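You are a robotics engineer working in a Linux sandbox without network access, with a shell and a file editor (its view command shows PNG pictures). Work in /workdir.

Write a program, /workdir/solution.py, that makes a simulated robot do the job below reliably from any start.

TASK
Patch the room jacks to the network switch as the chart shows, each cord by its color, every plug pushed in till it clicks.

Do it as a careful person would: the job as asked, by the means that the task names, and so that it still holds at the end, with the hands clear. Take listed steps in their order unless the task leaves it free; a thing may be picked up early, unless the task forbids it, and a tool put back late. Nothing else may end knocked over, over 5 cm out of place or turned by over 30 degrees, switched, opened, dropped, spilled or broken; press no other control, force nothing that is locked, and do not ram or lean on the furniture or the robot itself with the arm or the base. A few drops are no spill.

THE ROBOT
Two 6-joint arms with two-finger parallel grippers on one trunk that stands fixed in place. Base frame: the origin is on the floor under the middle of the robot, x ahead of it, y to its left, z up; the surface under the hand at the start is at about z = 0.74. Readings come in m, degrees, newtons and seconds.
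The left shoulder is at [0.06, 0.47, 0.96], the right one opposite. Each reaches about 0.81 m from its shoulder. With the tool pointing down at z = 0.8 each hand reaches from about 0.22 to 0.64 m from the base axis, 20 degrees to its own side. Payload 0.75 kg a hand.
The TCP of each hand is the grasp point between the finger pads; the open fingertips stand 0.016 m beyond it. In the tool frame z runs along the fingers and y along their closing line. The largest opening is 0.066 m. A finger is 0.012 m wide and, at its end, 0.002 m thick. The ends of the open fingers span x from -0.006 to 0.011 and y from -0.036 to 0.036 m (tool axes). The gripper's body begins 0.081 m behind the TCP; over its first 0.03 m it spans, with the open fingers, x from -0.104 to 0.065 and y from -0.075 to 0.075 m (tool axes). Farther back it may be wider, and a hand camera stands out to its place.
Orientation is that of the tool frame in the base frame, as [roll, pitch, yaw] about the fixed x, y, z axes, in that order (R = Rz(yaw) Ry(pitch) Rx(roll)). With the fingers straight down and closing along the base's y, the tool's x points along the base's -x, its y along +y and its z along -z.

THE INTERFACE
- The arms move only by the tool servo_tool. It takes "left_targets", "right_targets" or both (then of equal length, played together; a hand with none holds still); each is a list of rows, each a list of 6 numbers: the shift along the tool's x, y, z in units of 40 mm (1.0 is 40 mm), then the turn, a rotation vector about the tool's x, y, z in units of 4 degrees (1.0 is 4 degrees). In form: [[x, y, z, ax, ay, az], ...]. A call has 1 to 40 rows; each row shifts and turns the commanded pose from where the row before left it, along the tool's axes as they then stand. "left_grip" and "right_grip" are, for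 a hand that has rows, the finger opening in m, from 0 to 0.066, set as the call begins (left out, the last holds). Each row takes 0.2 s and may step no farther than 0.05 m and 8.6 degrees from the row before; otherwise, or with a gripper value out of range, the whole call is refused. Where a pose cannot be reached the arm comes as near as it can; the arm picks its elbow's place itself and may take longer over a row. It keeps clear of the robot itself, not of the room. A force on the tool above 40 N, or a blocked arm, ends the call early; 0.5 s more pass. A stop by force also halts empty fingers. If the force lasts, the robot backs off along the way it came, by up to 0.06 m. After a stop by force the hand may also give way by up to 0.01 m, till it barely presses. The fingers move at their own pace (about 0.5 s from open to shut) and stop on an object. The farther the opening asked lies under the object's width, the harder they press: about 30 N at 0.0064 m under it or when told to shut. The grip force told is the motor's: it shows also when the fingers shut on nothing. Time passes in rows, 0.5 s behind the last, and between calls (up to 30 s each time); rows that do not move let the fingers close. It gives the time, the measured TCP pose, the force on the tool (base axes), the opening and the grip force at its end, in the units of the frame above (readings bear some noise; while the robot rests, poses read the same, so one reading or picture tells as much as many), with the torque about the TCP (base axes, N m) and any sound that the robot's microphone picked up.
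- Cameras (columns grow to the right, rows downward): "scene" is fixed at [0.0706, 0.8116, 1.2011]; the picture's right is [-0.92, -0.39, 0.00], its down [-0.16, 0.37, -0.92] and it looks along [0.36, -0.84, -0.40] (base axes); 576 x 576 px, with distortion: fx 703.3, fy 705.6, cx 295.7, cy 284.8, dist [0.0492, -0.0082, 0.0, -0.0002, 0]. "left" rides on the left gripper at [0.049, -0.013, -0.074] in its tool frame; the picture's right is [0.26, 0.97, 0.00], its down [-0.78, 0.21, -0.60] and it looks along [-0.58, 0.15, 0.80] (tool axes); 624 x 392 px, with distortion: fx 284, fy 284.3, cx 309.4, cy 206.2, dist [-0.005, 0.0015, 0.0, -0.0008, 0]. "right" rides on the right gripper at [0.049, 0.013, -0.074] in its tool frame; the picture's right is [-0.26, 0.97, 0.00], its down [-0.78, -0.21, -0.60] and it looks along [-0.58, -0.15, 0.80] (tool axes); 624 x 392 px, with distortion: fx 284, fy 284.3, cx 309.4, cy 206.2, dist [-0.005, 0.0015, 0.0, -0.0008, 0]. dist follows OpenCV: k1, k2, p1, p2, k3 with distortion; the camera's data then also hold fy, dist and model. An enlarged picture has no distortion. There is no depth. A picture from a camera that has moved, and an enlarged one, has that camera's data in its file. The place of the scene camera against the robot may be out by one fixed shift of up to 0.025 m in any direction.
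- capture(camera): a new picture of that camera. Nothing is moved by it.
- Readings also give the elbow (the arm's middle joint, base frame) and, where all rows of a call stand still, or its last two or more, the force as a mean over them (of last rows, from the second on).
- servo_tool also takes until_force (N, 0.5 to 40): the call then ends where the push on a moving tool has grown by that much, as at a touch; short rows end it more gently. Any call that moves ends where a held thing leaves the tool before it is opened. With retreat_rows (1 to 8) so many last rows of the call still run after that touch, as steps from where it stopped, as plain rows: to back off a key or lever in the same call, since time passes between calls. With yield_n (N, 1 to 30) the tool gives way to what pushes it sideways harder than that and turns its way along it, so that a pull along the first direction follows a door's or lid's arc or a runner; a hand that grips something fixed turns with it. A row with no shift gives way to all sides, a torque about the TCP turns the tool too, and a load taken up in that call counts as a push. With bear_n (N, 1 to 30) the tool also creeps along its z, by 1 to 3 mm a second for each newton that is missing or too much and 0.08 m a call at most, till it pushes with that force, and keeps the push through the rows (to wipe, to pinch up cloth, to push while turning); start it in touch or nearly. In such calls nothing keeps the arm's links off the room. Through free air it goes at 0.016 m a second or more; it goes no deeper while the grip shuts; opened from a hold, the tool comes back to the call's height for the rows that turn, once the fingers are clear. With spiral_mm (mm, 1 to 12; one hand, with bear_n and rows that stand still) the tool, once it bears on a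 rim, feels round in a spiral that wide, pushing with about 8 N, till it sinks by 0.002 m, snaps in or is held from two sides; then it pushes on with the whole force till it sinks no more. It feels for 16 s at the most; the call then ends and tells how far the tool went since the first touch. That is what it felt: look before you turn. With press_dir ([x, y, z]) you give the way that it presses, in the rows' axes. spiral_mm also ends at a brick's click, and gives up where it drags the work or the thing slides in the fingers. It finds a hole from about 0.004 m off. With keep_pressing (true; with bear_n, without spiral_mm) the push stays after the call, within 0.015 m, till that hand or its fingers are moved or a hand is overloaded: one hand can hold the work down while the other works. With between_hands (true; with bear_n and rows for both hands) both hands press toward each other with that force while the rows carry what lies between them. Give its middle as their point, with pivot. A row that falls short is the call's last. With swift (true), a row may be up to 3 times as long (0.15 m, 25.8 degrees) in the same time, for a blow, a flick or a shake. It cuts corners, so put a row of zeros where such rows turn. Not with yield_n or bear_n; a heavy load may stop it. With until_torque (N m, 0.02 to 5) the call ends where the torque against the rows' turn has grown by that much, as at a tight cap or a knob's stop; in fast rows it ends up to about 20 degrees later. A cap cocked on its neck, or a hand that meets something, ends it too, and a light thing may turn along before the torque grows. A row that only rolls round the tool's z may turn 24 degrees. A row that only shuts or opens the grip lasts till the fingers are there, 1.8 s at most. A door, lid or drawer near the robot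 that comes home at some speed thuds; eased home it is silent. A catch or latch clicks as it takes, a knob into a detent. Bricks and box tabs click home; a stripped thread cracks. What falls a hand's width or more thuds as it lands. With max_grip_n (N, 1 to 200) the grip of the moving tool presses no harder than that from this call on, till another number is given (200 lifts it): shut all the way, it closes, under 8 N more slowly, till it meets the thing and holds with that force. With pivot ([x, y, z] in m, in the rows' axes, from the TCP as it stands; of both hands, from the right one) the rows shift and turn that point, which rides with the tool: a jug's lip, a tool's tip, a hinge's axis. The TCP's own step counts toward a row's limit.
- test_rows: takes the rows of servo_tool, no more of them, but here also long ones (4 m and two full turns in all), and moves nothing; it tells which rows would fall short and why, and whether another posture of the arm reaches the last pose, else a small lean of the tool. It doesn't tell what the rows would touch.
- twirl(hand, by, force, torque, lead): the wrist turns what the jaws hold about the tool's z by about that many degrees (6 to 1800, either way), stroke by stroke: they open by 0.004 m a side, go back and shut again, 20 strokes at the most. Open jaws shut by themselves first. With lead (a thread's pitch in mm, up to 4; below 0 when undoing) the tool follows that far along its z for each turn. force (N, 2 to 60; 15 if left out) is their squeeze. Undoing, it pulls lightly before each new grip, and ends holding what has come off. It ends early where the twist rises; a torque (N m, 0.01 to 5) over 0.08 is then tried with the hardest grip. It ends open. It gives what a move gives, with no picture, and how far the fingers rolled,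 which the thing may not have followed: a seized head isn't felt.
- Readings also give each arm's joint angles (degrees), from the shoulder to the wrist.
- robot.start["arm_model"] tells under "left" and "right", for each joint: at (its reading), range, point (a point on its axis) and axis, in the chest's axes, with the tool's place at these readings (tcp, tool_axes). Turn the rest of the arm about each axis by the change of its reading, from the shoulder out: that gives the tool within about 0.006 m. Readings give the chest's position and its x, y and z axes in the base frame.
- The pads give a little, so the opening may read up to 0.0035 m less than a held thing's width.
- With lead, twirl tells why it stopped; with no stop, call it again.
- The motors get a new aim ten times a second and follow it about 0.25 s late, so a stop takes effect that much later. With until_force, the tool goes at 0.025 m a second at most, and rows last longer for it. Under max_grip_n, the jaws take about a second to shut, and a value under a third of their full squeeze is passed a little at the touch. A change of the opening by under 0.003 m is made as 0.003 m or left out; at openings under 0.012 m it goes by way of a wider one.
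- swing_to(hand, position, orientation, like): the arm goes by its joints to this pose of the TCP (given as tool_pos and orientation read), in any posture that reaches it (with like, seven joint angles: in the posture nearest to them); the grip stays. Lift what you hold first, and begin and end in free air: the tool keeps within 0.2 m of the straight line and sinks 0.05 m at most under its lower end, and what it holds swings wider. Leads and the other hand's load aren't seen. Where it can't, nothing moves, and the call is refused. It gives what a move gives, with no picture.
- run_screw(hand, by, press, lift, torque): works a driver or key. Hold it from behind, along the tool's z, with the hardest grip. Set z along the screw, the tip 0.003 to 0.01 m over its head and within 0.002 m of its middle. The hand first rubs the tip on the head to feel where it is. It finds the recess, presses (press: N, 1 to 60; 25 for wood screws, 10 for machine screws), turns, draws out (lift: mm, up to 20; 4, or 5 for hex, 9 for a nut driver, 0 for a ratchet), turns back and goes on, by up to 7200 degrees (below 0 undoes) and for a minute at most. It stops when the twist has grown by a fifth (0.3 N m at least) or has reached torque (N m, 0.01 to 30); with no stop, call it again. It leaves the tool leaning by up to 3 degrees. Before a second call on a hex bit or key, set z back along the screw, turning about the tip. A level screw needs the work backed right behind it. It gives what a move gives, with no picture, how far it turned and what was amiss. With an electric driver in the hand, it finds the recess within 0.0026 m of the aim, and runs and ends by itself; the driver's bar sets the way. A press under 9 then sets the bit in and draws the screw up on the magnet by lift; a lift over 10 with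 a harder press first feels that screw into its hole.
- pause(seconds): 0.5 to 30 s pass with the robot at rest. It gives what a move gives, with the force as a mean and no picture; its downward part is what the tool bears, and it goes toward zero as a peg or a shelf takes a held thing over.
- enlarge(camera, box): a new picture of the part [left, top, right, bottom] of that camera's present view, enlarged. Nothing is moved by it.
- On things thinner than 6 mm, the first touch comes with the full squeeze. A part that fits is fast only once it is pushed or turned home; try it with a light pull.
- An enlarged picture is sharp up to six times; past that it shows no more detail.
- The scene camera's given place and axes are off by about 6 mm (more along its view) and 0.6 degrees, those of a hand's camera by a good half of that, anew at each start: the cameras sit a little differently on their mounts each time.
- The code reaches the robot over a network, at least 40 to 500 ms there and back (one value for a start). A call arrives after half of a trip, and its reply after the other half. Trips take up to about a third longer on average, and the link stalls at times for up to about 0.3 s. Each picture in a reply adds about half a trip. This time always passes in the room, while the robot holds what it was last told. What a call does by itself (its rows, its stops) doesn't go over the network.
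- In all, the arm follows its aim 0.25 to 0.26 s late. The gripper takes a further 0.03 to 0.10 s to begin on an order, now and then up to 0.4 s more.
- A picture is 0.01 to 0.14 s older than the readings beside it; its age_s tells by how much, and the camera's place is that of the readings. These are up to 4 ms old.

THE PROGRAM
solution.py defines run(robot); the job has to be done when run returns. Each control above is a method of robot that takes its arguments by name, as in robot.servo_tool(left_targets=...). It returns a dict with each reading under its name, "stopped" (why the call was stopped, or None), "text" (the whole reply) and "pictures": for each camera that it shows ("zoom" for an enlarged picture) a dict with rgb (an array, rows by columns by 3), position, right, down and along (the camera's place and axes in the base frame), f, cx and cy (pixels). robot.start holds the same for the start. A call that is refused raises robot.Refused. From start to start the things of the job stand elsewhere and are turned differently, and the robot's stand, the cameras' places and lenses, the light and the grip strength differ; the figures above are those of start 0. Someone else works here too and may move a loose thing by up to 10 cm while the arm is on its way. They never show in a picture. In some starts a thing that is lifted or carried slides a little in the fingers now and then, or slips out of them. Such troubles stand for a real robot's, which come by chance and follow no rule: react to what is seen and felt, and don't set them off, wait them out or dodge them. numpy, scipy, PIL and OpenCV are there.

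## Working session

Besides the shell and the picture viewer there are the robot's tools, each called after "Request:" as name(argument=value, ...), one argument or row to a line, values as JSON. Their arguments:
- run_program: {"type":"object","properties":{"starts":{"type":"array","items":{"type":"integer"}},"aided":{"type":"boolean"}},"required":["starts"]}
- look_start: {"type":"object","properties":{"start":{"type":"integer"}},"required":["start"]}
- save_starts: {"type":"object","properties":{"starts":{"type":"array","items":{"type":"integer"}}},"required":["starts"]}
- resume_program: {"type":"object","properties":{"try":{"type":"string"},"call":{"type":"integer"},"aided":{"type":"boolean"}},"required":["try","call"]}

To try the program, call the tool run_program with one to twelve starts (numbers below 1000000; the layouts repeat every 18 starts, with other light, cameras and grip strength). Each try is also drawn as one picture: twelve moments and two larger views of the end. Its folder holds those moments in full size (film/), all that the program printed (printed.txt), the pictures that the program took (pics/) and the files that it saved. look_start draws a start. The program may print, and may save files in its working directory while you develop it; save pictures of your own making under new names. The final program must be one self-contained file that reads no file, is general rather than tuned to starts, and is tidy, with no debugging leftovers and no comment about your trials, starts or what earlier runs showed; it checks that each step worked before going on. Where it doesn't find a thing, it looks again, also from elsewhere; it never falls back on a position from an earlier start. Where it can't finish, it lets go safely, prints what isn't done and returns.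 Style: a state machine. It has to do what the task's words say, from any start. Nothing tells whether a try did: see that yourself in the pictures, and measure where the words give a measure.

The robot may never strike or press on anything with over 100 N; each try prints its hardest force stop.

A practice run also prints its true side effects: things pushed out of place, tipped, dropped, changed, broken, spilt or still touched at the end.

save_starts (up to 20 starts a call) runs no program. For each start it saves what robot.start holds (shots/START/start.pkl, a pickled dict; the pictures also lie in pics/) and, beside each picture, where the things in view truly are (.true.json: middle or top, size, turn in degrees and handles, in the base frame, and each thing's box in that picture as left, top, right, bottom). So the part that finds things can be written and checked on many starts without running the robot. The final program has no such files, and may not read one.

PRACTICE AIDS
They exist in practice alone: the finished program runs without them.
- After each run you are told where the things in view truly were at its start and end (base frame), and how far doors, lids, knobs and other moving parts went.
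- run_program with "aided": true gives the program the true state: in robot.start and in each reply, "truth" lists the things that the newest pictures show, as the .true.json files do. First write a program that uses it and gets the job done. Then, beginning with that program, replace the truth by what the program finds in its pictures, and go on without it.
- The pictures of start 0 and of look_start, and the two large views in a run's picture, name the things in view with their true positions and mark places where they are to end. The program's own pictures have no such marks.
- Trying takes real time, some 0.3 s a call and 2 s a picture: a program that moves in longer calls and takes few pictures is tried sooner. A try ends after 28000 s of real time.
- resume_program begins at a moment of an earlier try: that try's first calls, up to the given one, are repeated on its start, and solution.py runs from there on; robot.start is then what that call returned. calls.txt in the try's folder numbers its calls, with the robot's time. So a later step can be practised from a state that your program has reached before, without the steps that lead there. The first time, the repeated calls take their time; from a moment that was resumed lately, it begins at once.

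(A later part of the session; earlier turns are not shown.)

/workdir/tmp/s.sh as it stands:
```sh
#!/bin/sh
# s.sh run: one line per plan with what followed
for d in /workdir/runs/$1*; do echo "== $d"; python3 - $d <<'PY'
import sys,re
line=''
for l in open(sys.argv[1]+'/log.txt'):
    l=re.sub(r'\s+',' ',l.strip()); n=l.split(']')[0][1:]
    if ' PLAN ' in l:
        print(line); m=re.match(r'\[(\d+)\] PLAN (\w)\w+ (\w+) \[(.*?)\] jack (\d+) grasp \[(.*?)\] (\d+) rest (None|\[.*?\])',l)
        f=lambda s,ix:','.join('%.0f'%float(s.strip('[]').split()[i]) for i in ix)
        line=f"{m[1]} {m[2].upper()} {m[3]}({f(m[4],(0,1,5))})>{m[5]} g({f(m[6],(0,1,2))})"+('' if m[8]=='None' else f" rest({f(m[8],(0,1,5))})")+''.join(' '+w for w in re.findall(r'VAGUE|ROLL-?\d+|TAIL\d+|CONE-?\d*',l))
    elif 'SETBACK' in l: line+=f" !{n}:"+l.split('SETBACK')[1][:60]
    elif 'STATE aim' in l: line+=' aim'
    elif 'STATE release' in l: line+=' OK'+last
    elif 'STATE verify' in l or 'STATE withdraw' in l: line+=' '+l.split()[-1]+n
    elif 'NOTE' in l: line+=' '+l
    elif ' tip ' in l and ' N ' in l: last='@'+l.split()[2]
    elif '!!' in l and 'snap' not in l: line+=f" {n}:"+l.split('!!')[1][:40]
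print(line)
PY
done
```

Request:
run_program(
  starts=[87,89,90,91,93,94,96,97,99,101,102,104],
)

```text
start 87: the program ran to its end; ended at 994 s after 540 calls; force stops 2, the hardest at 40 N; side effects: none; picture: runs/038_start87/film.png
truly, at the start (base frame, m): blue patch cord middle [0.251, -0.197, 0.743]; blue plug middle [0.277, -0.076, 0.746], turned -23.0 degrees; blue plug middle [0.321, -0.095, 0.746], turned -23.0 degrees; red patch cord middle [0.388, 0.163, 0.743]; red plug middle [0.379, 0.039, 0.746], turned -173.0 degrees; red plug middle [0.427, 0.045, 0.746], turned -173.0 degrees; green patch cord middle [0.408, -0.21, 0.743]; green plug middle [0.378, -0.089, 0.746], turned 3.0 degrees; green plug middle [0.426, -0.087, 0.746], turned 3.0 degrees; yellow patch cord middle [0.259, 0.141, 0.743]; yellow plug middle [0.282, 0.019, 0.746], turned -159.0 degrees; yellow plug middle [0.327, 0.036, 0.746], turned -159.0 degrees; patch chart middle [0.7, 0.098, 0.873], turned -93.0 degrees; chrome sleeve middle [0.31, 0.43, 0.763], turned -90.0 degrees; beige star tile middle [0.37, -0.385, 0.745], turned -89.0 degrees; black border strip middle [0.285, -0.415, 0.747], turned -90.0 degrees
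truly, at the end (base frame, m): blue patch cord middle [0.347, 0.083, 0.766]; blue plug middle [0.452, 0.2, 0.79], turned -89.0 degrees; blue plug middle [0.453, -0.03, 0.79], turned -91.0 degrees; red patch cord middle [0.359, 0.019, 0.769]; red plug middle [0.452, -0.089, 0.79], turned -93.0 degrees; red plug middle [0.453, 0.169, 0.79], turned -88.0 degrees; green patch cord middle [0.368, 0.038, 0.77]; green plug middle [0.453, 0.11, 0.79], turned -89.0 degrees; green plug middle [0.453, -0.059, 0.79], turned -92.0 degrees; yellow patch cord middle [0.343, -0.049, 0.767]; yellow plug middle [0.453, -0.15, 0.79], turned -91.0 degrees; yellow plug middle [0.453, 0.05, 0.79], turned -89.0 degrees; chrome sleeve middle [0.31, 0.43, 0.763], turned -90.0 degrees; black border strip middle [0.285, -0.415, 0.747], turned -90.0 degrees; green tile spacer middle [0.295, -0.528, 0.753], turned -90.0 degrees; plain red tile middle [0.37, -0.47, 0.745], turned -3.0 degrees
All plugs are in.

start 89: the program ran to its end; ended at 1103 s after 576 calls; force stops 4, the hardest at 40 N; side effects: none; picture: runs/038_start89/film.png
truly, at the start (base frame, m): blue patch cord middle [0.331, -0.036, 0.743]; blue plug middle [0.322, 0.089, 0.746], turned -7.0 degrees; blue plug middle [0.37, 0.083, 0.746], turned -7.0 degrees; red patch cord middle [0.433, 0.37, 0.744]; red plug middle [0.434, 0.248, 0.746], turned -167.0 degrees; red plug middle [0.482, 0.253, 0.746], turned -168.0 degrees; green patch cord middle [0.453, -0.104, 0.743]; green plug middle [0.411, 0.014, 0.746], turned 8.0 degrees; green plug middle [0.459, 0.021, 0.746], turned 8.0 degrees; yellow patch cord middle [0.37, 0.419, 0.744]; yellow plug middle [0.324, 0.296, 0.746], turned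 167.0 degrees; yellow plug middle [0.37, 0.303, 0.746], turned 162.0 degrees; beige star tile middle [0.42, -0.235, 0.745], turned -89.0 degrees; chrome sleeve middle [0.36, 0.58, 0.763], turned -90.0 degrees; black border strip middle [0.335, -0.265, 0.747], turned -90.0 degrees; black and red corner tile middle [0.51, -0.235, 0.745], turned -88.0 degrees
truly, at the end (base frame, m): blue patch cord middle [0.398, 0.235, 0.766]; blue plug middle [0.503, 0.35, 0.79], turned -89.0 degrees; blue plug middle [0.503, 0.12, 0.79], turned -91.0 degrees; red patch cord middle [0.405, 0.202, 0.766]; red plug middle [0.503, 0.06, 0.79], turned -90.0 degrees; green patch cord middle [0.422, 0.186, 0.762]; green plug middle [0.503, 0.26, 0.79], turned -90.0 degrees; green plug middle [0.503, 0.09, 0.79], turned -92.0 degrees; yellow patch cord middle [0.467, 0.143, 0.788]; yellow plug middle [0.503, 0.001, 0.79], turned -92.0 degrees; yellow plug middle [0.503, 0.2, 0.791], turned -89.0 degrees; green tile spacer middle [0.345, -0.431, 0.753], turned -90.0 degrees; green tile spacer middle [0.345, -0.378, 0.753], turned -90.0 degrees; plain red tile middle [0.42, -0.32, 0.745], turned -3.0 degrees; black border strip middle [0.335, -0.265, 0.747], turned -90.0 degrees; tile layout board middle [0.515, -0.51, 0.75], turned -90.0 degrees
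All plugs are in.

start 90: the program ran to its end; ended at 905 s after 499 calls; force stops 2, the hardest at 40 N; side effects: none; picture: runs/038_start90/film.png
truly, at the start (base frame, m): blue patch cord middle [0.338, -0.068, 0.743]; blue plug middle [0.263, 0.029, 0.746], turned 21.0 degrees; blue plug middle [0.306, 0.053, 0.746], turned 24.0 degrees; red patch cord middle [0.307, 0.31, 0.744]; red plug middle [0.361, 0.202, 0.746], turned -141.0 degrees; red plug middle [0.399, 0.222, 0.746], turned -143.0 degrees; green patch cord middle [0.352, -0.078, 0.746]; green plug middle [0.389, 0.04, 0.747], turned -29.0 degrees; green plug middle [0.431, 0.019, 0.747], turned -29.0 degrees; yellow patch cord middle [0.256, 0.265, 0.743]; yellow plug middle [0.247, 0.138, 0.746], turned -176.0 degrees; yellow plug middle [0.293, 0.148, 0.746], turned -170.0 degrees; red scrap tray middle [0.44, 0.56, 0.754], turned -90.0 degrees; worn brown cartridge middle [0.328, 0.61, 0.783], turned -90.0 degrees; beige star tile middle [0.37, -0.285, 0.745], turned -89.0 degrees; black border strip middle [0.285, -0.315, 0.747], turned -90.0 degrees
truly, at the end (base frame, m): blue patch cord middle [0.35, 0.169, 0.768]; blue plug middle [0.453, 0.3, 0.79], turned -89.0 degrees; blue plug middle [0.453, 0.069, 0.79], turned -88.0 degrees; red patch cord middle [0.355, 0.15, 0.768]; red plug middle [0.453, 0.011, 0.79], turned -92.0 degrees; red plug middle [0.452, 0.271, 0.789], turned -92.0 degrees; green patch cord middle [0.343, 0.137, 0.761]; green plug middle [0.453, 0.21, 0.79], turned -89.0 degrees; green plug middle [0.453, 0.041, 0.79], turned -91.0 degrees; yellow patch cord middle [0.345, 0.057, 0.768]; yellow plug middle [0.453, -0.05, 0.79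], turned -91.0 degrees; yellow plug middle [0.453, 0.15, 0.79], turned -89.0 degrees; chrome sleeve middle [0.31, 0.53, 0.763], turned -90.0 degrees; green tile spacer middle [0.295, -0.428, 0.753], turned -90.0 degrees; green tile spacer middle [0.295, -0.481, 0.753], turned -90.0 degrees; plain red tile middle [0.37, -0.37, 0.745], turned -3.0 degrees
All plugs are in.

start 91: the program ran to its end; ended at 886 s after 457 calls; force stops 3, the hardest at 58 N; side effects: none; picture: runs/038_start91/film.png
truly, at the start (base frame, m): blue patch cord middle [0.354, -0.004, 0.743]; blue plug middle [0.329, 0.118, 0.746], turned 0.0 degrees; blue plug middle [0.377, 0.118, 0.746], turned 0.0 degrees; red patch cord middle [0.491, 0.364, 0.743]; red plug middle [0.434, 0.26, 0.746], turned 152.0 degrees; red plug middle [0.476, 0.238, 0.746], turned 152.0 degrees; green patch cord middle [0.452, -0.035, 0.743]; green plug middle [0.443, 0.089, 0.746], turned -7.0 degrees; green plug middle [0.491, 0.083, 0.746], turned -7.0 degrees; yellow patch cord middle [0.319, 0.311, 0.743]; yellow plug middle [0.299, 0.188, 0.746], turned -178.0 degrees; yellow plug middle [0.347, 0.19, 0.746], turned -178.0 degrees; beige star tile middle [0.42, -0.235, 0.745], turned -89.0 degrees; black border strip middle [0.335, -0.265, 0.747], turned -90.0 degrees; black and red corner tile middle [0.51, -0.235, 0.745], turned -88.0 degrees; plain red tile middle [0.42, -0.32, 0.745], turned -3.0 degrees
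truly, at the end (base frame, m): blue patch cord middle [0.397, 0.235, 0.77]; blue plug middle [0.503, 0.35, 0.79], turned -89.0 degrees; blue plug middle [0.503, 0.12, 0.79], turned -90.0 degrees; red patch cord middle [0.47, 0.204, 0.78]; red plug middle [0.503, 0.06, 0.79], turned -91.0 degrees; red plug middle [0.503, 0.32, 0.79], turned -90.0 degrees; green patch cord middle [0.389, 0.174, 0.765]; green plug middle [0.503, 0.259, 0.79], turned -88.0 degrees; green plug middle [0.503, 0.09, 0.79], turned -91.0 degrees; yellow patch cord middle [0.393, 0.1, 0.766]; yellow plug middle [0.503, 0.0, 0.79], turned -91.0 degrees; yellow plug middle [0.502, 0.2, 0.79], turned -90.0 degrees; green tile spacer middle [0.345, -0.431, 0.753], turned -90.0 degrees; green tile spacer middle [0.345, -0.378, 0.753], turned -90.0 degrees; chrome sleeve middle [0.36, 0.58, 0.763], turned -90.0 degrees; plain red tile middle [0.42, -0.32, 0.745], turned -3.0 degrees
All plugs are in.

start 93: the program ran to its end; ended at 1395 s after 683 calls; force stops 0; side effects: none; picture: runs/038_start93/film.png
truly, at the start (base frame, m): blue patch cord middle [0.396, -0.031, 0.744]; blue plug middle [0.306, 0.057, 0.746], turned 34.0 degrees; blue plug middle [0.34, 0.077, 0.747], turned 40.0 degrees; red patch cord middle [0.368, 0.303, 0.743]; red plug middle [0.423, 0.198, 0.747], turned -139.0 degrees; red plug middle [0.459, 0.214, 0.746], turned -144.0 degrees; green patch cord middle [0.419, -0.02, 0.745]; green plug middle [0.394, 0.102, 0.746], turned -2.0 degrees; green plug middle [0.442, 0.103, 0.746], turned 2.0 degrees; yellow patch cord middle [0.391, 0.291, 0.745]; yellow plug middle [0.311, 0.199, 0.747], turned 153.0 degrees; yellow plug middle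 [0.349, 0.172, 0.746], turned 153.0 degrees; beige star tile middle [0.42, -0.285, 0.745], turned -89.0 degrees; black border strip middle [0.335, -0.315, 0.747], turned -90.0 degrees; black and red corner tile middle [0.51, -0.285, 0.745], turned -88.0 degrees; plain red tile middle [0.42, -0.37, 0.745], turned -3.0 degrees
truly, at the end (base frame, m): blue patch cord middle [0.424, 0.159, 0.784]; blue plug middle [0.502, 0.07, 0.79], turned -89.0 degrees; blue plug middle [0.503, 0.299, 0.79], turned -88.0 degrees; red patch cord middle [0.407, 0.145, 0.763]; red plug middle [0.503, 0.011, 0.79], turned -91.0 degrees; red plug middle [0.503, 0.269, 0.79], turned -88.0 degrees; green patch cord middle [0.412, 0.116, 0.779]; green plug middle [0.503, 0.209, 0.79], turned -88.0 degrees; green plug middle [0.503, 0.04, 0.79], turned -90.0 degrees; yellow patch cord middle [0.393, 0.052, 0.764]; yellow plug middle [0.503, -0.05, 0.79], turned -91.0 degrees; yellow plug middle [0.502, 0.15, 0.79], turned -90.0 degrees; green tile spacer middle [0.345, -0.428, 0.753], turned -90.0 degrees; chrome sleeve middle [0.36, 0.53, 0.763], turned -90.0 degrees; green tile spacer middle [0.345, -0.481, 0.753], turned -90.0 degrees; worn brown cartridge middle [0.378, 0.61, 0.783], turned -90.0 degrees
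All plugs are in.

start 94: the program ran to its end; ended at 1056 s after 588 calls; force stops 0; side effects: none; picture: runs/038_start94/film.png
truly, at the start (base frame, m): blue patch cord middle [0.373, -0.132, 0.743]; blue plug middle [0.303, -0.028, 0.746], turned 23.0 degrees; blue plug middle [0.344, -0.013, 0.746], turned 23.0 degrees; red patch cord middle [0.413, 0.244, 0.744]; red plug middle [0.436, 0.122, 0.746], turned -156.0 degrees; red plug middle [0.493, 0.144, 0.748], turned -155.0 degrees; green patch cord middle [0.414, -0.159, 0.744]; green plug middle [0.414, -0.035, 0.747], turned -8.0 degrees; green plug middle [0.435, -0.039, 0.746], turned 2.0 degrees; yellow patch cord middle [0.487, 0.155, 0.743]; yellow plug middle [0.446, 0.037, 0.746], turned 174.0 degrees; yellow plug middle [0.494, 0.031, 0.746], turned 173.0 degrees; chrome sleeve middle [0.36, 0.43, 0.763], turned -90.0 degrees; red scrap tray middle [0.49, 0.46, 0.754], turned -90.0 degrees; worn brown cartridge middle [0.378, 0.51, 0.783], turned -90.0 degrees; beige star tile middle [0.42, -0.385, 0.745], turned -89.0 degrees
truly, at the end (base frame, m): blue patch cord middle [0.401, 0.064, 0.771]; blue plug middle [0.503, 0.199, 0.79], turned -88.0 degrees; blue plug middle [0.503, -0.031, 0.79], turned -88.0 degrees; red patch cord middle [0.414, 0.027, 0.777]; red plug middle [0.502, 0.169, 0.79], turned -87.0 degrees; red plug middle [0.503, -0.089, 0.79], turned -92.0 degrees; green patch cord middle [0.389, 0.022, 0.765]; green plug middle [0.502, 0.109, 0.79], turned -87.0 degrees; green plug middle [0.503, -0.06, 0.79], turned -91.0 degrees; yellow patch cord middle [0.408, -0.012, 0.769]; yellow plug middle [0.502, -0.149, 0.79], turned -92.0 degrees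; yellow plug middle [0.502, 0.05, 0.79], turned -91.0 degrees; chrome sleeve middle [0.36, 0.43, 0.763], turned -90.0 degrees; worn brown cartridge middle [0.378, 0.51, 0.783], turned -90.0 degrees; black border strip middle [0.335, -0.415, 0.747], turned -90.0 degrees; green tile spacer middle [0.345, -0.528, 0.753], turned -90.0 degrees
All plugs are in.

start 96: the program ran to its end; ended at 1932 s after 1028 calls; force stops 4, the hardest at 51 N; side effects: none; picture: runs/038_start96/film.png
truly, at the start (base frame, m): blue patch cord middle [0.281, -0.104, 0.744]; blue plug middle [0.212, 0.004, 0.746], turned 25.0 degrees; blue plug middle [0.244, 0.007, 0.747], turned 31.0 degrees; red patch cord middle [0.378, 0.315, 0.743]; red plug middle [0.308, 0.212, 0.746], turned 157.0 degrees; red plug middle [0.352, 0.193, 0.746], turned 157.0 degrees; green patch cord middle [0.313, -0.041, 0.743]; green plug middle [0.317, 0.087, 0.746], turned -13.0 degrees; green plug middle [0.362, 0.069, 0.746], turned -7.0 degrees; yellow patch cord middle [0.216, 0.265, 0.743]; yellow plug middle [0.251, 0.146, 0.746], turned -175.0 degrees; red scrap tray middle [0.39, 0.56, 0.754], turned -90.0 degrees; chrome sleeve middle [0.26, 0.53, 0.763], turned -90.0 degrees; beige star tile middle [0.32, -0.285, 0.745], turned -89.0 degrees; black and red corner tile middle [0.41, -0.285, 0.745], turned -88.0 degrees; black border strip middle [0.235, -0.315, 0.747], turned -90.0 degrees
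truly, at the end (base frame, m): blue patch cord middle [0.335, 0.192, 0.794]; blue plug middle [0.403, 0.07, 0.79], turned -91.0 degrees; blue plug middle [0.403, 0.3, 0.79], turned -90.0 degrees; red patch cord middle [0.305, 0.142, 0.771]; red plug middle [0.403, 0.011, 0.79], turned -92.0 degrees; red plug middle [0.403, 0.269, 0.79], turned -88.0 degrees; green patch cord middle [0.299, 0.098, 0.766]; green plug middle [0.403, 0.21, 0.79], turned -90.0 degrees; green plug middle [0.402, 0.041, 0.79], turned -93.0 degrees; yellow patch cord middle [0.293, 0.05, 0.766]; yellow plug middle [0.403, -0.049, 0.79], turned -92.0 degrees; yellow plug middle [0.403, 0.15, 0.79], turned -89.0 degrees; chrome sleeve middle [0.26, 0.53, 0.763], turned -90.0 degrees; green tile spacer middle [0.245, -0.428, 0.753], turned -90.0 degrees; green tile spacer middle [0.245, -0.481, 0.753], turned -90.0 degrees; plain red tile middle [0.32, -0.37, 0.745], turned -3.0 degrees
All plugs are in.

start 97: the program ran to its end; ended at 1128 s after 532 calls; force stops 1, the hardest at 40 N; side effects: none; picture: runs/038_start97/film.png
truly, at the start (base frame, m): blue patch cord middle [0.263, 0.008, 0.744]; blue plug middle [0.222, 0.129, 0.746], turned 8.0 degrees; blue plug middle [0.27, 0.129, 0.746], turned 8.0 degrees; red patch cord middle [0.404, 0.394, 0.743]; red plug middle [0.338, 0.293, 0.746], turned 150.0 degrees; red plug middle [0.38, 0.269, 0.746], turned 150.0 degrees; green patch cord middle [0.291, -0.118, 0.743]; green plug middle [0.325, 0.002, 0.747], turned -29.0 degrees; green plug middle [0.359, -0.016, 0.746], turned -24.0 degrees; yellow patch cord middle [0.309, 0.269, 0.743]; yellow plug middle [0.332, 0.161, 0.746], turned -179.0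 degrees; yellow plug middle [0.38, 0.162, 0.746], turned -179.0 degrees; beige star tile middle [0.32, -0.235, 0.745], turned -89.0 degrees; black and red corner tile middle [0.41, -0.235, 0.745], turned -88.0 degrees; black border strip middle [0.235, -0.265, 0.747], turned -90.0 degrees; chrome sleeve middle [0.26, 0.58, 0.763], turned -90.0 degrees
truly, at the end (base frame, m): blue patch cord middle [0.302, 0.219, 0.766]; blue plug middle [0.403, 0.35, 0.79], turned -90.0 degrees; blue plug middle [0.403, 0.12, 0.79], turned -89.0 degrees; red patch cord middle [0.308, 0.172, 0.768]; red plug middle [0.403, 0.06, 0.79], turned -89.0 degrees; red plug middle [0.403, 0.319, 0.79], turned -88.0 degrees; green patch cord middle [0.31, 0.183, 0.768]; green plug middle [0.403, 0.26, 0.79], turned -89.0 degrees; green plug middle [0.403, 0.09, 0.79], turned -91.0 degrees; yellow patch cord middle [0.305, 0.112, 0.765]; yellow plug middle [0.403, 0.001, 0.79], turned -92.0 degrees; yellow plug middle [0.403, 0.2, 0.79], turned -89.0 degrees; green tile spacer middle [0.245, -0.431, 0.753], turned -90.0 degrees; green tile spacer middle [0.245, -0.378, 0.753], turned -90.0 degrees; chrome sleeve middle [0.26, 0.58, 0.763], turned -90.0 degrees; tile layout board middle [0.415, -0.51, 0.75], turned -90.0 degrees
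All plugs are in.

start 99: the program ran to its end; ended at 1039 s after 568 calls; force stops 1, the hardest at 40 N; side effects: none; picture: runs/038_start99/film.png
truly, at the start (base frame, m): blue patch cord middle [0.294, -0.042, 0.743]; blue plug middle [0.265, 0.079, 0.746], turned 3.0 degrees; blue plug middle [0.312, 0.081, 0.746], turned 2.0 degrees; red patch cord middle [0.358, 0.32, 0.744]; red plug middle [0.379, 0.199, 0.746], turned -161.0 degrees; red plug middle [0.421, 0.212, 0.746], turned -158.0 degrees; green patch cord middle [0.379, -0.15, 0.743]; green plug middle [0.365, -0.026, 0.746], turned -4.0 degrees; green plug middle [0.413, -0.03, 0.746], turned -4.0 degrees; yellow patch cord middle [0.303, 0.34, 0.744]; yellow plug middle [0.273, 0.217, 0.746], turned 178.0 degrees; yellow plug middle [0.31, 0.221, 0.746], turned 169.0 degrees; chrome sleeve middle [0.31, 0.53, 0.763], turned -90.0 degrees; beige star tile middle [0.37, -0.285, 0.745], turned -89.0 degrees; black border strip middle [0.285, -0.315, 0.747], turned -90.0 degrees; red scrap tray middle [0.44, 0.56, 0.754], turned -90.0 degrees
truly, at the end (base frame, m): blue patch cord middle [0.364, 0.152, 0.775]; blue plug middle [0.453, 0.299, 0.79], turned -88.0 degrees; blue plug middle [0.453, 0.07, 0.79], turned -89.0 degrees; red patch cord middle [0.361, 0.14, 0.776]; red plug middle [0.453, 0.01, 0.79], turned -91.0 degrees; red plug middle [0.452, 0.269, 0.79], turned -87.0 degrees; green patch cord middle [0.352, 0.102, 0.768]; green plug middle [0.453, 0.209, 0.79], turned -88.0 degrees; green plug middle [0.452, 0.04, 0.79], turned -90.0 degrees; yellow patch cord middle [0.359, 0.066, 0.779]; yellow plug middle [0.453, -0.049, 0.79], turned -92.0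 degrees; yellow plug middle [0.453, 0.149, 0.79], turned -88.0 degrees; chrome sleeve middle [0.31, 0.53, 0.763], turned -90.0 degrees; green tile spacer middle [0.295, -0.428, 0.753], turned -90.0 degrees; green tile spacer middle [0.295, -0.481, 0.753], turned -90.0 degrees; worn brown cartridge middle [0.328, 0.61, 0.783], turned -90.0 degrees
All plugs are in.

start 101: the program ran to its end; ended at 1238 s after 664 calls; force stops 0; side effects: none; picture: runs/038_start101/film.png
truly, at the start (base frame, m): blue patch cord middle [0.314, -0.035, 0.743]; blue plug middle [0.324, 0.089, 0.746], turned -16.0 degrees; blue plug middle [0.37, 0.076, 0.746], turned -16.0 degrees; red patch cord middle [0.44, 0.35, 0.743]; red plug middle [0.441, 0.228, 0.746], turned -174.0 degrees; red plug middle [0.488, 0.233, 0.746], turned -174.0 degrees; green patch cord middle [0.414, -0.062, 0.743]; green plug middle [0.422, 0.062, 0.746], turned -15.0 degrees; green plug middle [0.469, 0.05, 0.746], turned -15.0 degrees; yellow patch cord middle [0.429, 0.45, 0.743]; yellow plug middle [0.431, 0.326, 0.746], turned -168.0 degrees; yellow plug middle [0.478, 0.336, 0.746], turned -168.0 degrees; chrome sleeve middle [0.36, 0.58, 0.763], turned -90.0 degrees; black border strip middle [0.335, -0.265, 0.747], turned -90.0 degrees; beige star tile middle [0.42, -0.235, 0.745], turned -89.0 degrees; worn brown cartridge middle [0.378, 0.66, 0.783], turned -90.0 degrees
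truly, at the end (base frame, m): blue patch cord middle [0.398, 0.226, 0.769]; blue plug middle [0.503, 0.35, 0.79], turned -89.0 degrees; blue plug middle [0.503, 0.12, 0.79], turned -90.0 degrees; red patch cord middle [0.405, 0.194, 0.771]; red plug middle [0.503, 0.06, 0.79], turned -91.0 degrees; red plug middle [0.503, 0.319, 0.79], turned -88.0 degrees; green patch cord middle [0.413, 0.181, 0.769]; green plug middle [0.503, 0.26, 0.79], turned -90.0 degrees; green plug middle [0.503, 0.091, 0.79], turned -92.0 degrees; yellow patch cord middle [0.441, 0.094, 0.778]; yellow plug middle [0.503, 0.0, 0.79], turned -89.0 degrees; yellow plug middle [0.503, 0.2, 0.79], turned -89.0 degrees; green tile spacer middle [0.345, -0.431, 0.753], turned -90.0 degrees; green tile spacer middle [0.345, -0.378, 0.753], turned -90.0 degrees; chrome sleeve middle [0.36, 0.58, 0.763], turned -90.0 degrees; plain red tile middle [0.42, -0.32, 0.745], turned -3.0 degrees
All plugs are in.

start 102: the program ran to its end; ended at 1034 s after 541 calls; force stops 2, the hardest at 54 N; side effects: none; picture: runs/038_start102/film.png
truly, at the start (base frame, m): blue patch cord middle [0.259, -0.094, 0.743]; blue plug middle [0.223, 0.025, 0.746], turned 6.0 degrees; blue plug middle [0.271, 0.03, 0.746], turned 6.0 degrees; red patch cord middle [0.383, 0.366, 0.743]; red plug middle [0.346, 0.249, 0.746], turned 170.0 degrees; red plug middle [0.393, 0.24, 0.746], turned 170.0 degrees; green patch cord middle [0.357, 0.018, 0.743]; green plug middle [0.346, 0.142, 0.746], turned -6.0 degrees; green plug middle [0.393, 0.137, 0.746], turned -6.0 degrees; yellow patch cord middle [0.293, 0.325, 0.743]; yellow plug middle [0.243, 0.21, 0.746], turned 167.0 degrees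; yellow plug middle [0.29, 0.2, 0.746], turned 167.0 degrees; beige star tile middle [0.32, -0.235, 0.745], turned -89.0 degrees; black and red corner tile middle [0.41, -0.235, 0.745], turned -88.0 degrees; patch chart middle [0.65, 0.13, 0.873], turned -89.0 degrees; black border strip middle [0.235, -0.265, 0.747], turned -90.0 degrees
truly, at the end (base frame, m): blue patch cord middle [0.299, 0.222, 0.768]; blue plug middle [0.403, 0.349, 0.79], turned -88.0 degrees; blue plug middle [0.403, 0.12, 0.79], turned -90.0 degrees; red patch cord middle [0.33, 0.184, 0.775]; red plug middle [0.403, 0.32, 0.79], turned -89.0 degrees; red plug middle [0.402, 0.061, 0.79], turned -92.0 degrees; green patch cord middle [0.304, 0.179, 0.76]; green plug middle [0.403, 0.26, 0.79], turned -89.0 degrees; green plug middle [0.403, 0.091, 0.79], turned -92.0 degrees; yellow patch cord middle [0.295, 0.103, 0.765]; yellow plug middle [0.403, 0.001, 0.79], turned -91.0 degrees; yellow plug middle [0.403, 0.2, 0.79], turned -91.0 degrees; green tile spacer middle [0.245, -0.431, 0.753], turned -90.0 degrees; chrome sleeve middle [0.26, 0.58, 0.763], turned -90.0 degrees; plain red tile middle [0.32, -0.32, 0.745], turned -3.0 degrees; tile layout board middle [0.415, -0.51, 0.75], turned -90.0 degrees
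All plugs are in.

start 104: the program ran to its end; ended at 1428 s after 650 calls; force stops 0; side effects: none; picture: runs/038_start104/film.png
truly, at the start (base frame, m): blue patch cord middle [0.22, -0.191, 0.743]; blue plug middle [0.252, -0.071, 0.746], turned -4.0 degrees; red patch cord middle [0.293, 0.212, 0.744]; red plug middle [0.3, 0.091, 0.747], turned -164.0 degrees; red plug middle [0.346, 0.097, 0.746], turned -164.0 degrees; green patch cord middle [0.331, -0.16, 0.743]; green plug middle [0.341, -0.035, 0.746], turned -16.0 degrees; green plug middle [0.387, -0.048, 0.746], turned -16.0 degrees; yellow patch cord middle [0.26, 0.149, 0.743]; yellow plug middle [0.208, 0.037, 0.746], turned 170.0 degrees; yellow plug middle [0.255, 0.024, 0.746], turned 167.0 degrees; chrome sleeve middle [0.26, 0.43, 0.763], turned -90.0 degrees; beige star tile middle [0.32, -0.385, 0.745], turned -89.0 degrees; black and red corner tile middle [0.41, -0.385, 0.745], turned -88.0 degrees; patch chart middle [0.688, 0.096, 0.873], turned -100.0 degrees; red scrap tray middle [0.39, 0.46, 0.754], turned -90.0 degrees
truly, at the end (base frame, m): blue patch cord middle [0.317, 0.083, 0.759]; blue plug middle [0.403, 0.2, 0.79], turned -91.0 degrees; blue plug middle [0.403, -0.029, 0.79], turned -92.0 degrees; red patch cord middle [0.302, 0.039, 0.77]; red plug middle [0.403, -0.089, 0.79], turned -92.0 degrees; red plug middle [0.403, 0.169, 0.79], turned -88.0 degrees; green patch cord middle [0.293, 0.008, 0.764]; green plug middle [0.403, 0.109, 0.79], turned -88.0 degrees; green plug middle [0.403, -0.06, 0.79], turned -91.0 degrees; yellow patch cord middle [0.296, -0.034, 0.765]; yellow plug middle [0.403, -0.15, 0.79], turned -90.0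 degrees; yellow plug middle [0.403, 0.05, 0.79], turned -90.0 degrees; worn brown cartridge middle [0.278, 0.51, 0.783], turned -90.0 degrees; chrome sleeve middle [0.26, 0.43, 0.763], turned -90.0 degrees; plain red tile middle [0.32, -0.47, 0.745], turned -3.0 degrees; green tile spacer middle [0.245, -0.528, 0.753], turned -90.0 degrees
All plugs are in.
```

```bash
cd /workdir && ls && cat build.sh && wc src/* && for d in runs/038_start*; do echo $d $(grep -c CRASH $d/printed.txt) $(grep -ci thud $d/printed.txt) $(tail -n 2 $d/printed.txt | cut -c1-160 | tr '\n' '|'); done
```

```text
build.sh
dev
old
pics
runs
shots
solution.py
src
start0
tmp
#!/bin/sh
# build.sh [footer]: with a footer a logging build, without one the final program
cd /workdir; cat dev/header.py src/*.py > dev/main.py
if [ -n "$1" ]; then cat dev/main.py $1 > solution.py; else cat src/*.py | grep -v '#D$' > solution.py; fi
   162    719   5139 src/10_geometry.py
   823   5846  46118 src/20_view.py
   270   1585  13529 src/30_arm.py
   524   4229  31631 src/40_plan.py
   697   4182  36710 src/50_job.py
  2476  16561 133127 total
runs/038_start101 0 0 All plugs are in.|
runs/038_start102 0 0 All plugs are in.|
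runs/038_start104 0 0 All plugs are in.|
runs/038_start87 0 0 All plugs are in.|
runs/038_start89 0 0 All plugs are in.|
runs/038_start90 0 0 All plugs are in.|
runs/038_start91 0 0 All plugs are in.|
runs/038_start93 0 0 All plugs are in.|
runs/038_start94 0 0 All plugs are in.|
runs/038_start96 0 0 All plugs are in.|
runs/038_start97 0 0 All plugs are in.|
runs/038_start99 0 0 All plugs are in.|
```

View /workdir/runs/038_start89/film.png

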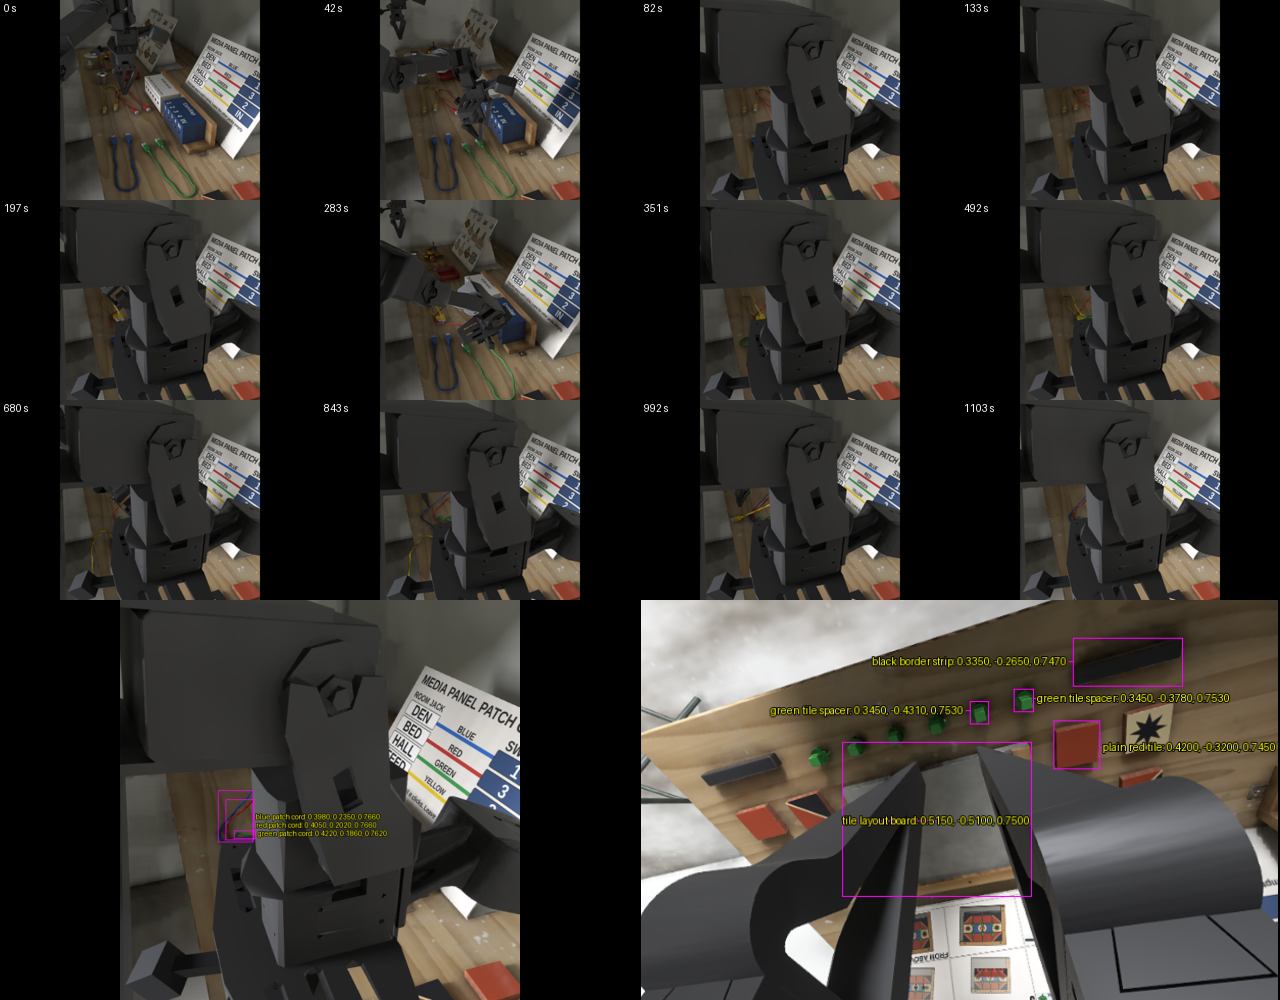

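```bash
cd /workdir && cat tmp/h.sh tmp/k.sh; tmp/k.sh 038 89 | cut -c1-2600; ls runs/038_start89 | grep -v '^[0-9]' | head -20
```

```text
#!/bin/sh
grep -h "FORCED\|  nose\|SETBACK\|!!\|PLAN\|seated\|STATE re[sg]\|to turn" runs/$1_start$2/log.txt | sed 's/  */ /g; s/\[ /[/g; s/ \]/]/g; s/\(\.[0-9][0-9][0-9]\)[0-9]*/\1/g; s/ -43.6 0. 0.//g; s/grasp.*rest//; s/STATE //; s/PLAN //; s/\. / /g' | cut -c1-100 | tr '\n' '|'; echo
#!/bin/sh
# k.sh RUN START : compact plan lines
/workdir/tmp/s.sh $1_start$2 | sed "s/the plug is not where it was/GONE/; s/the fingers don't hold the plug/MISS/; s/another cord is caught in the fingers/CAUGHT/; s/the hand has no room at the jack/NOROOM/; s/the plug sits badly in the fingers/BADHOLD/; s/the fingers came down on something/ONTOP/; s/no plug that can be taken was seen/NONE/g; s/\['stopped in row [^!]*/FSTOP /; s/the [a-z]* arm's move was cut short/CUT/; s/\[.[a-z]* hand out of reach[^!]*/REACH /; s/\['heard: thud'\]/THUD/; s/yellow/y/; s/green/g/; s/blue/b/; s/red/r/; s/-0,/0,/g; s/,-0)/,0)/g; s/ aim//; s/ rest/ /" | tr '\n' '|' ; echo
== /workdir/runs/038_start89||59 L r(-34,68,-76)>1 g(16,-25,0) OK@16|95 L r(-80,64,-78)>8 g(0,-38,0) OK@16|140 R g(-60,-140,98)>7 g(-13,-34,0) (-160,-40,73)|174 L g(-158,-41,74)>7 g(0,-25,0) OK@16|211 L g(-24,-134,-36)>3 g(0,0,5) (-115,-20,-61) TAIL108|244 L g(-168,-163,-109)>3 g(0,-25,0) OK@12|279 L y(-135,22,-83)>5 g(15,0,0) (-175,-40,-83) CONE|304 L y(-137,33,-59)>10 g(0,-38,0) 318: FSTOP !318: lift CUT|329 L y(-127,38,-54)>10 g(-9,-37,-15) 343: FSTOP !343: lift CUT|357 L y(-146,75,-68)>10 g(0,-32,0) OK@12|400 L b(-190,-72,83)>0 g(0,-25,0) OK@16|447 L b(-174,-134,-88)>6 g(0,-25,0) OK@16|492 L y(-253,-85,-166)>5 g(0,0,159) (-90,57,120) VAGUE TAIL48|523 L y(-236,65,173)>5 g(6,-24,13) ROLL-180 565: FSTOP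 |
calls.txt
film
film.png
log.pkl
log.txt
pics
printed.txt
s0018_nopanel.jpg
s0020_nopanel.jpg
s0022_nopanel.jpg
s0026_labels.jpg
s0027_labels.jpg
s0029_labels.jpg
s0031_labels.jpg
s0034_labels.jpg
s0036_chart.jpg
s0038_chart.jpg
s0040_chart.jpg
s0042_chart.jpg
s0044_chart.jpg
```

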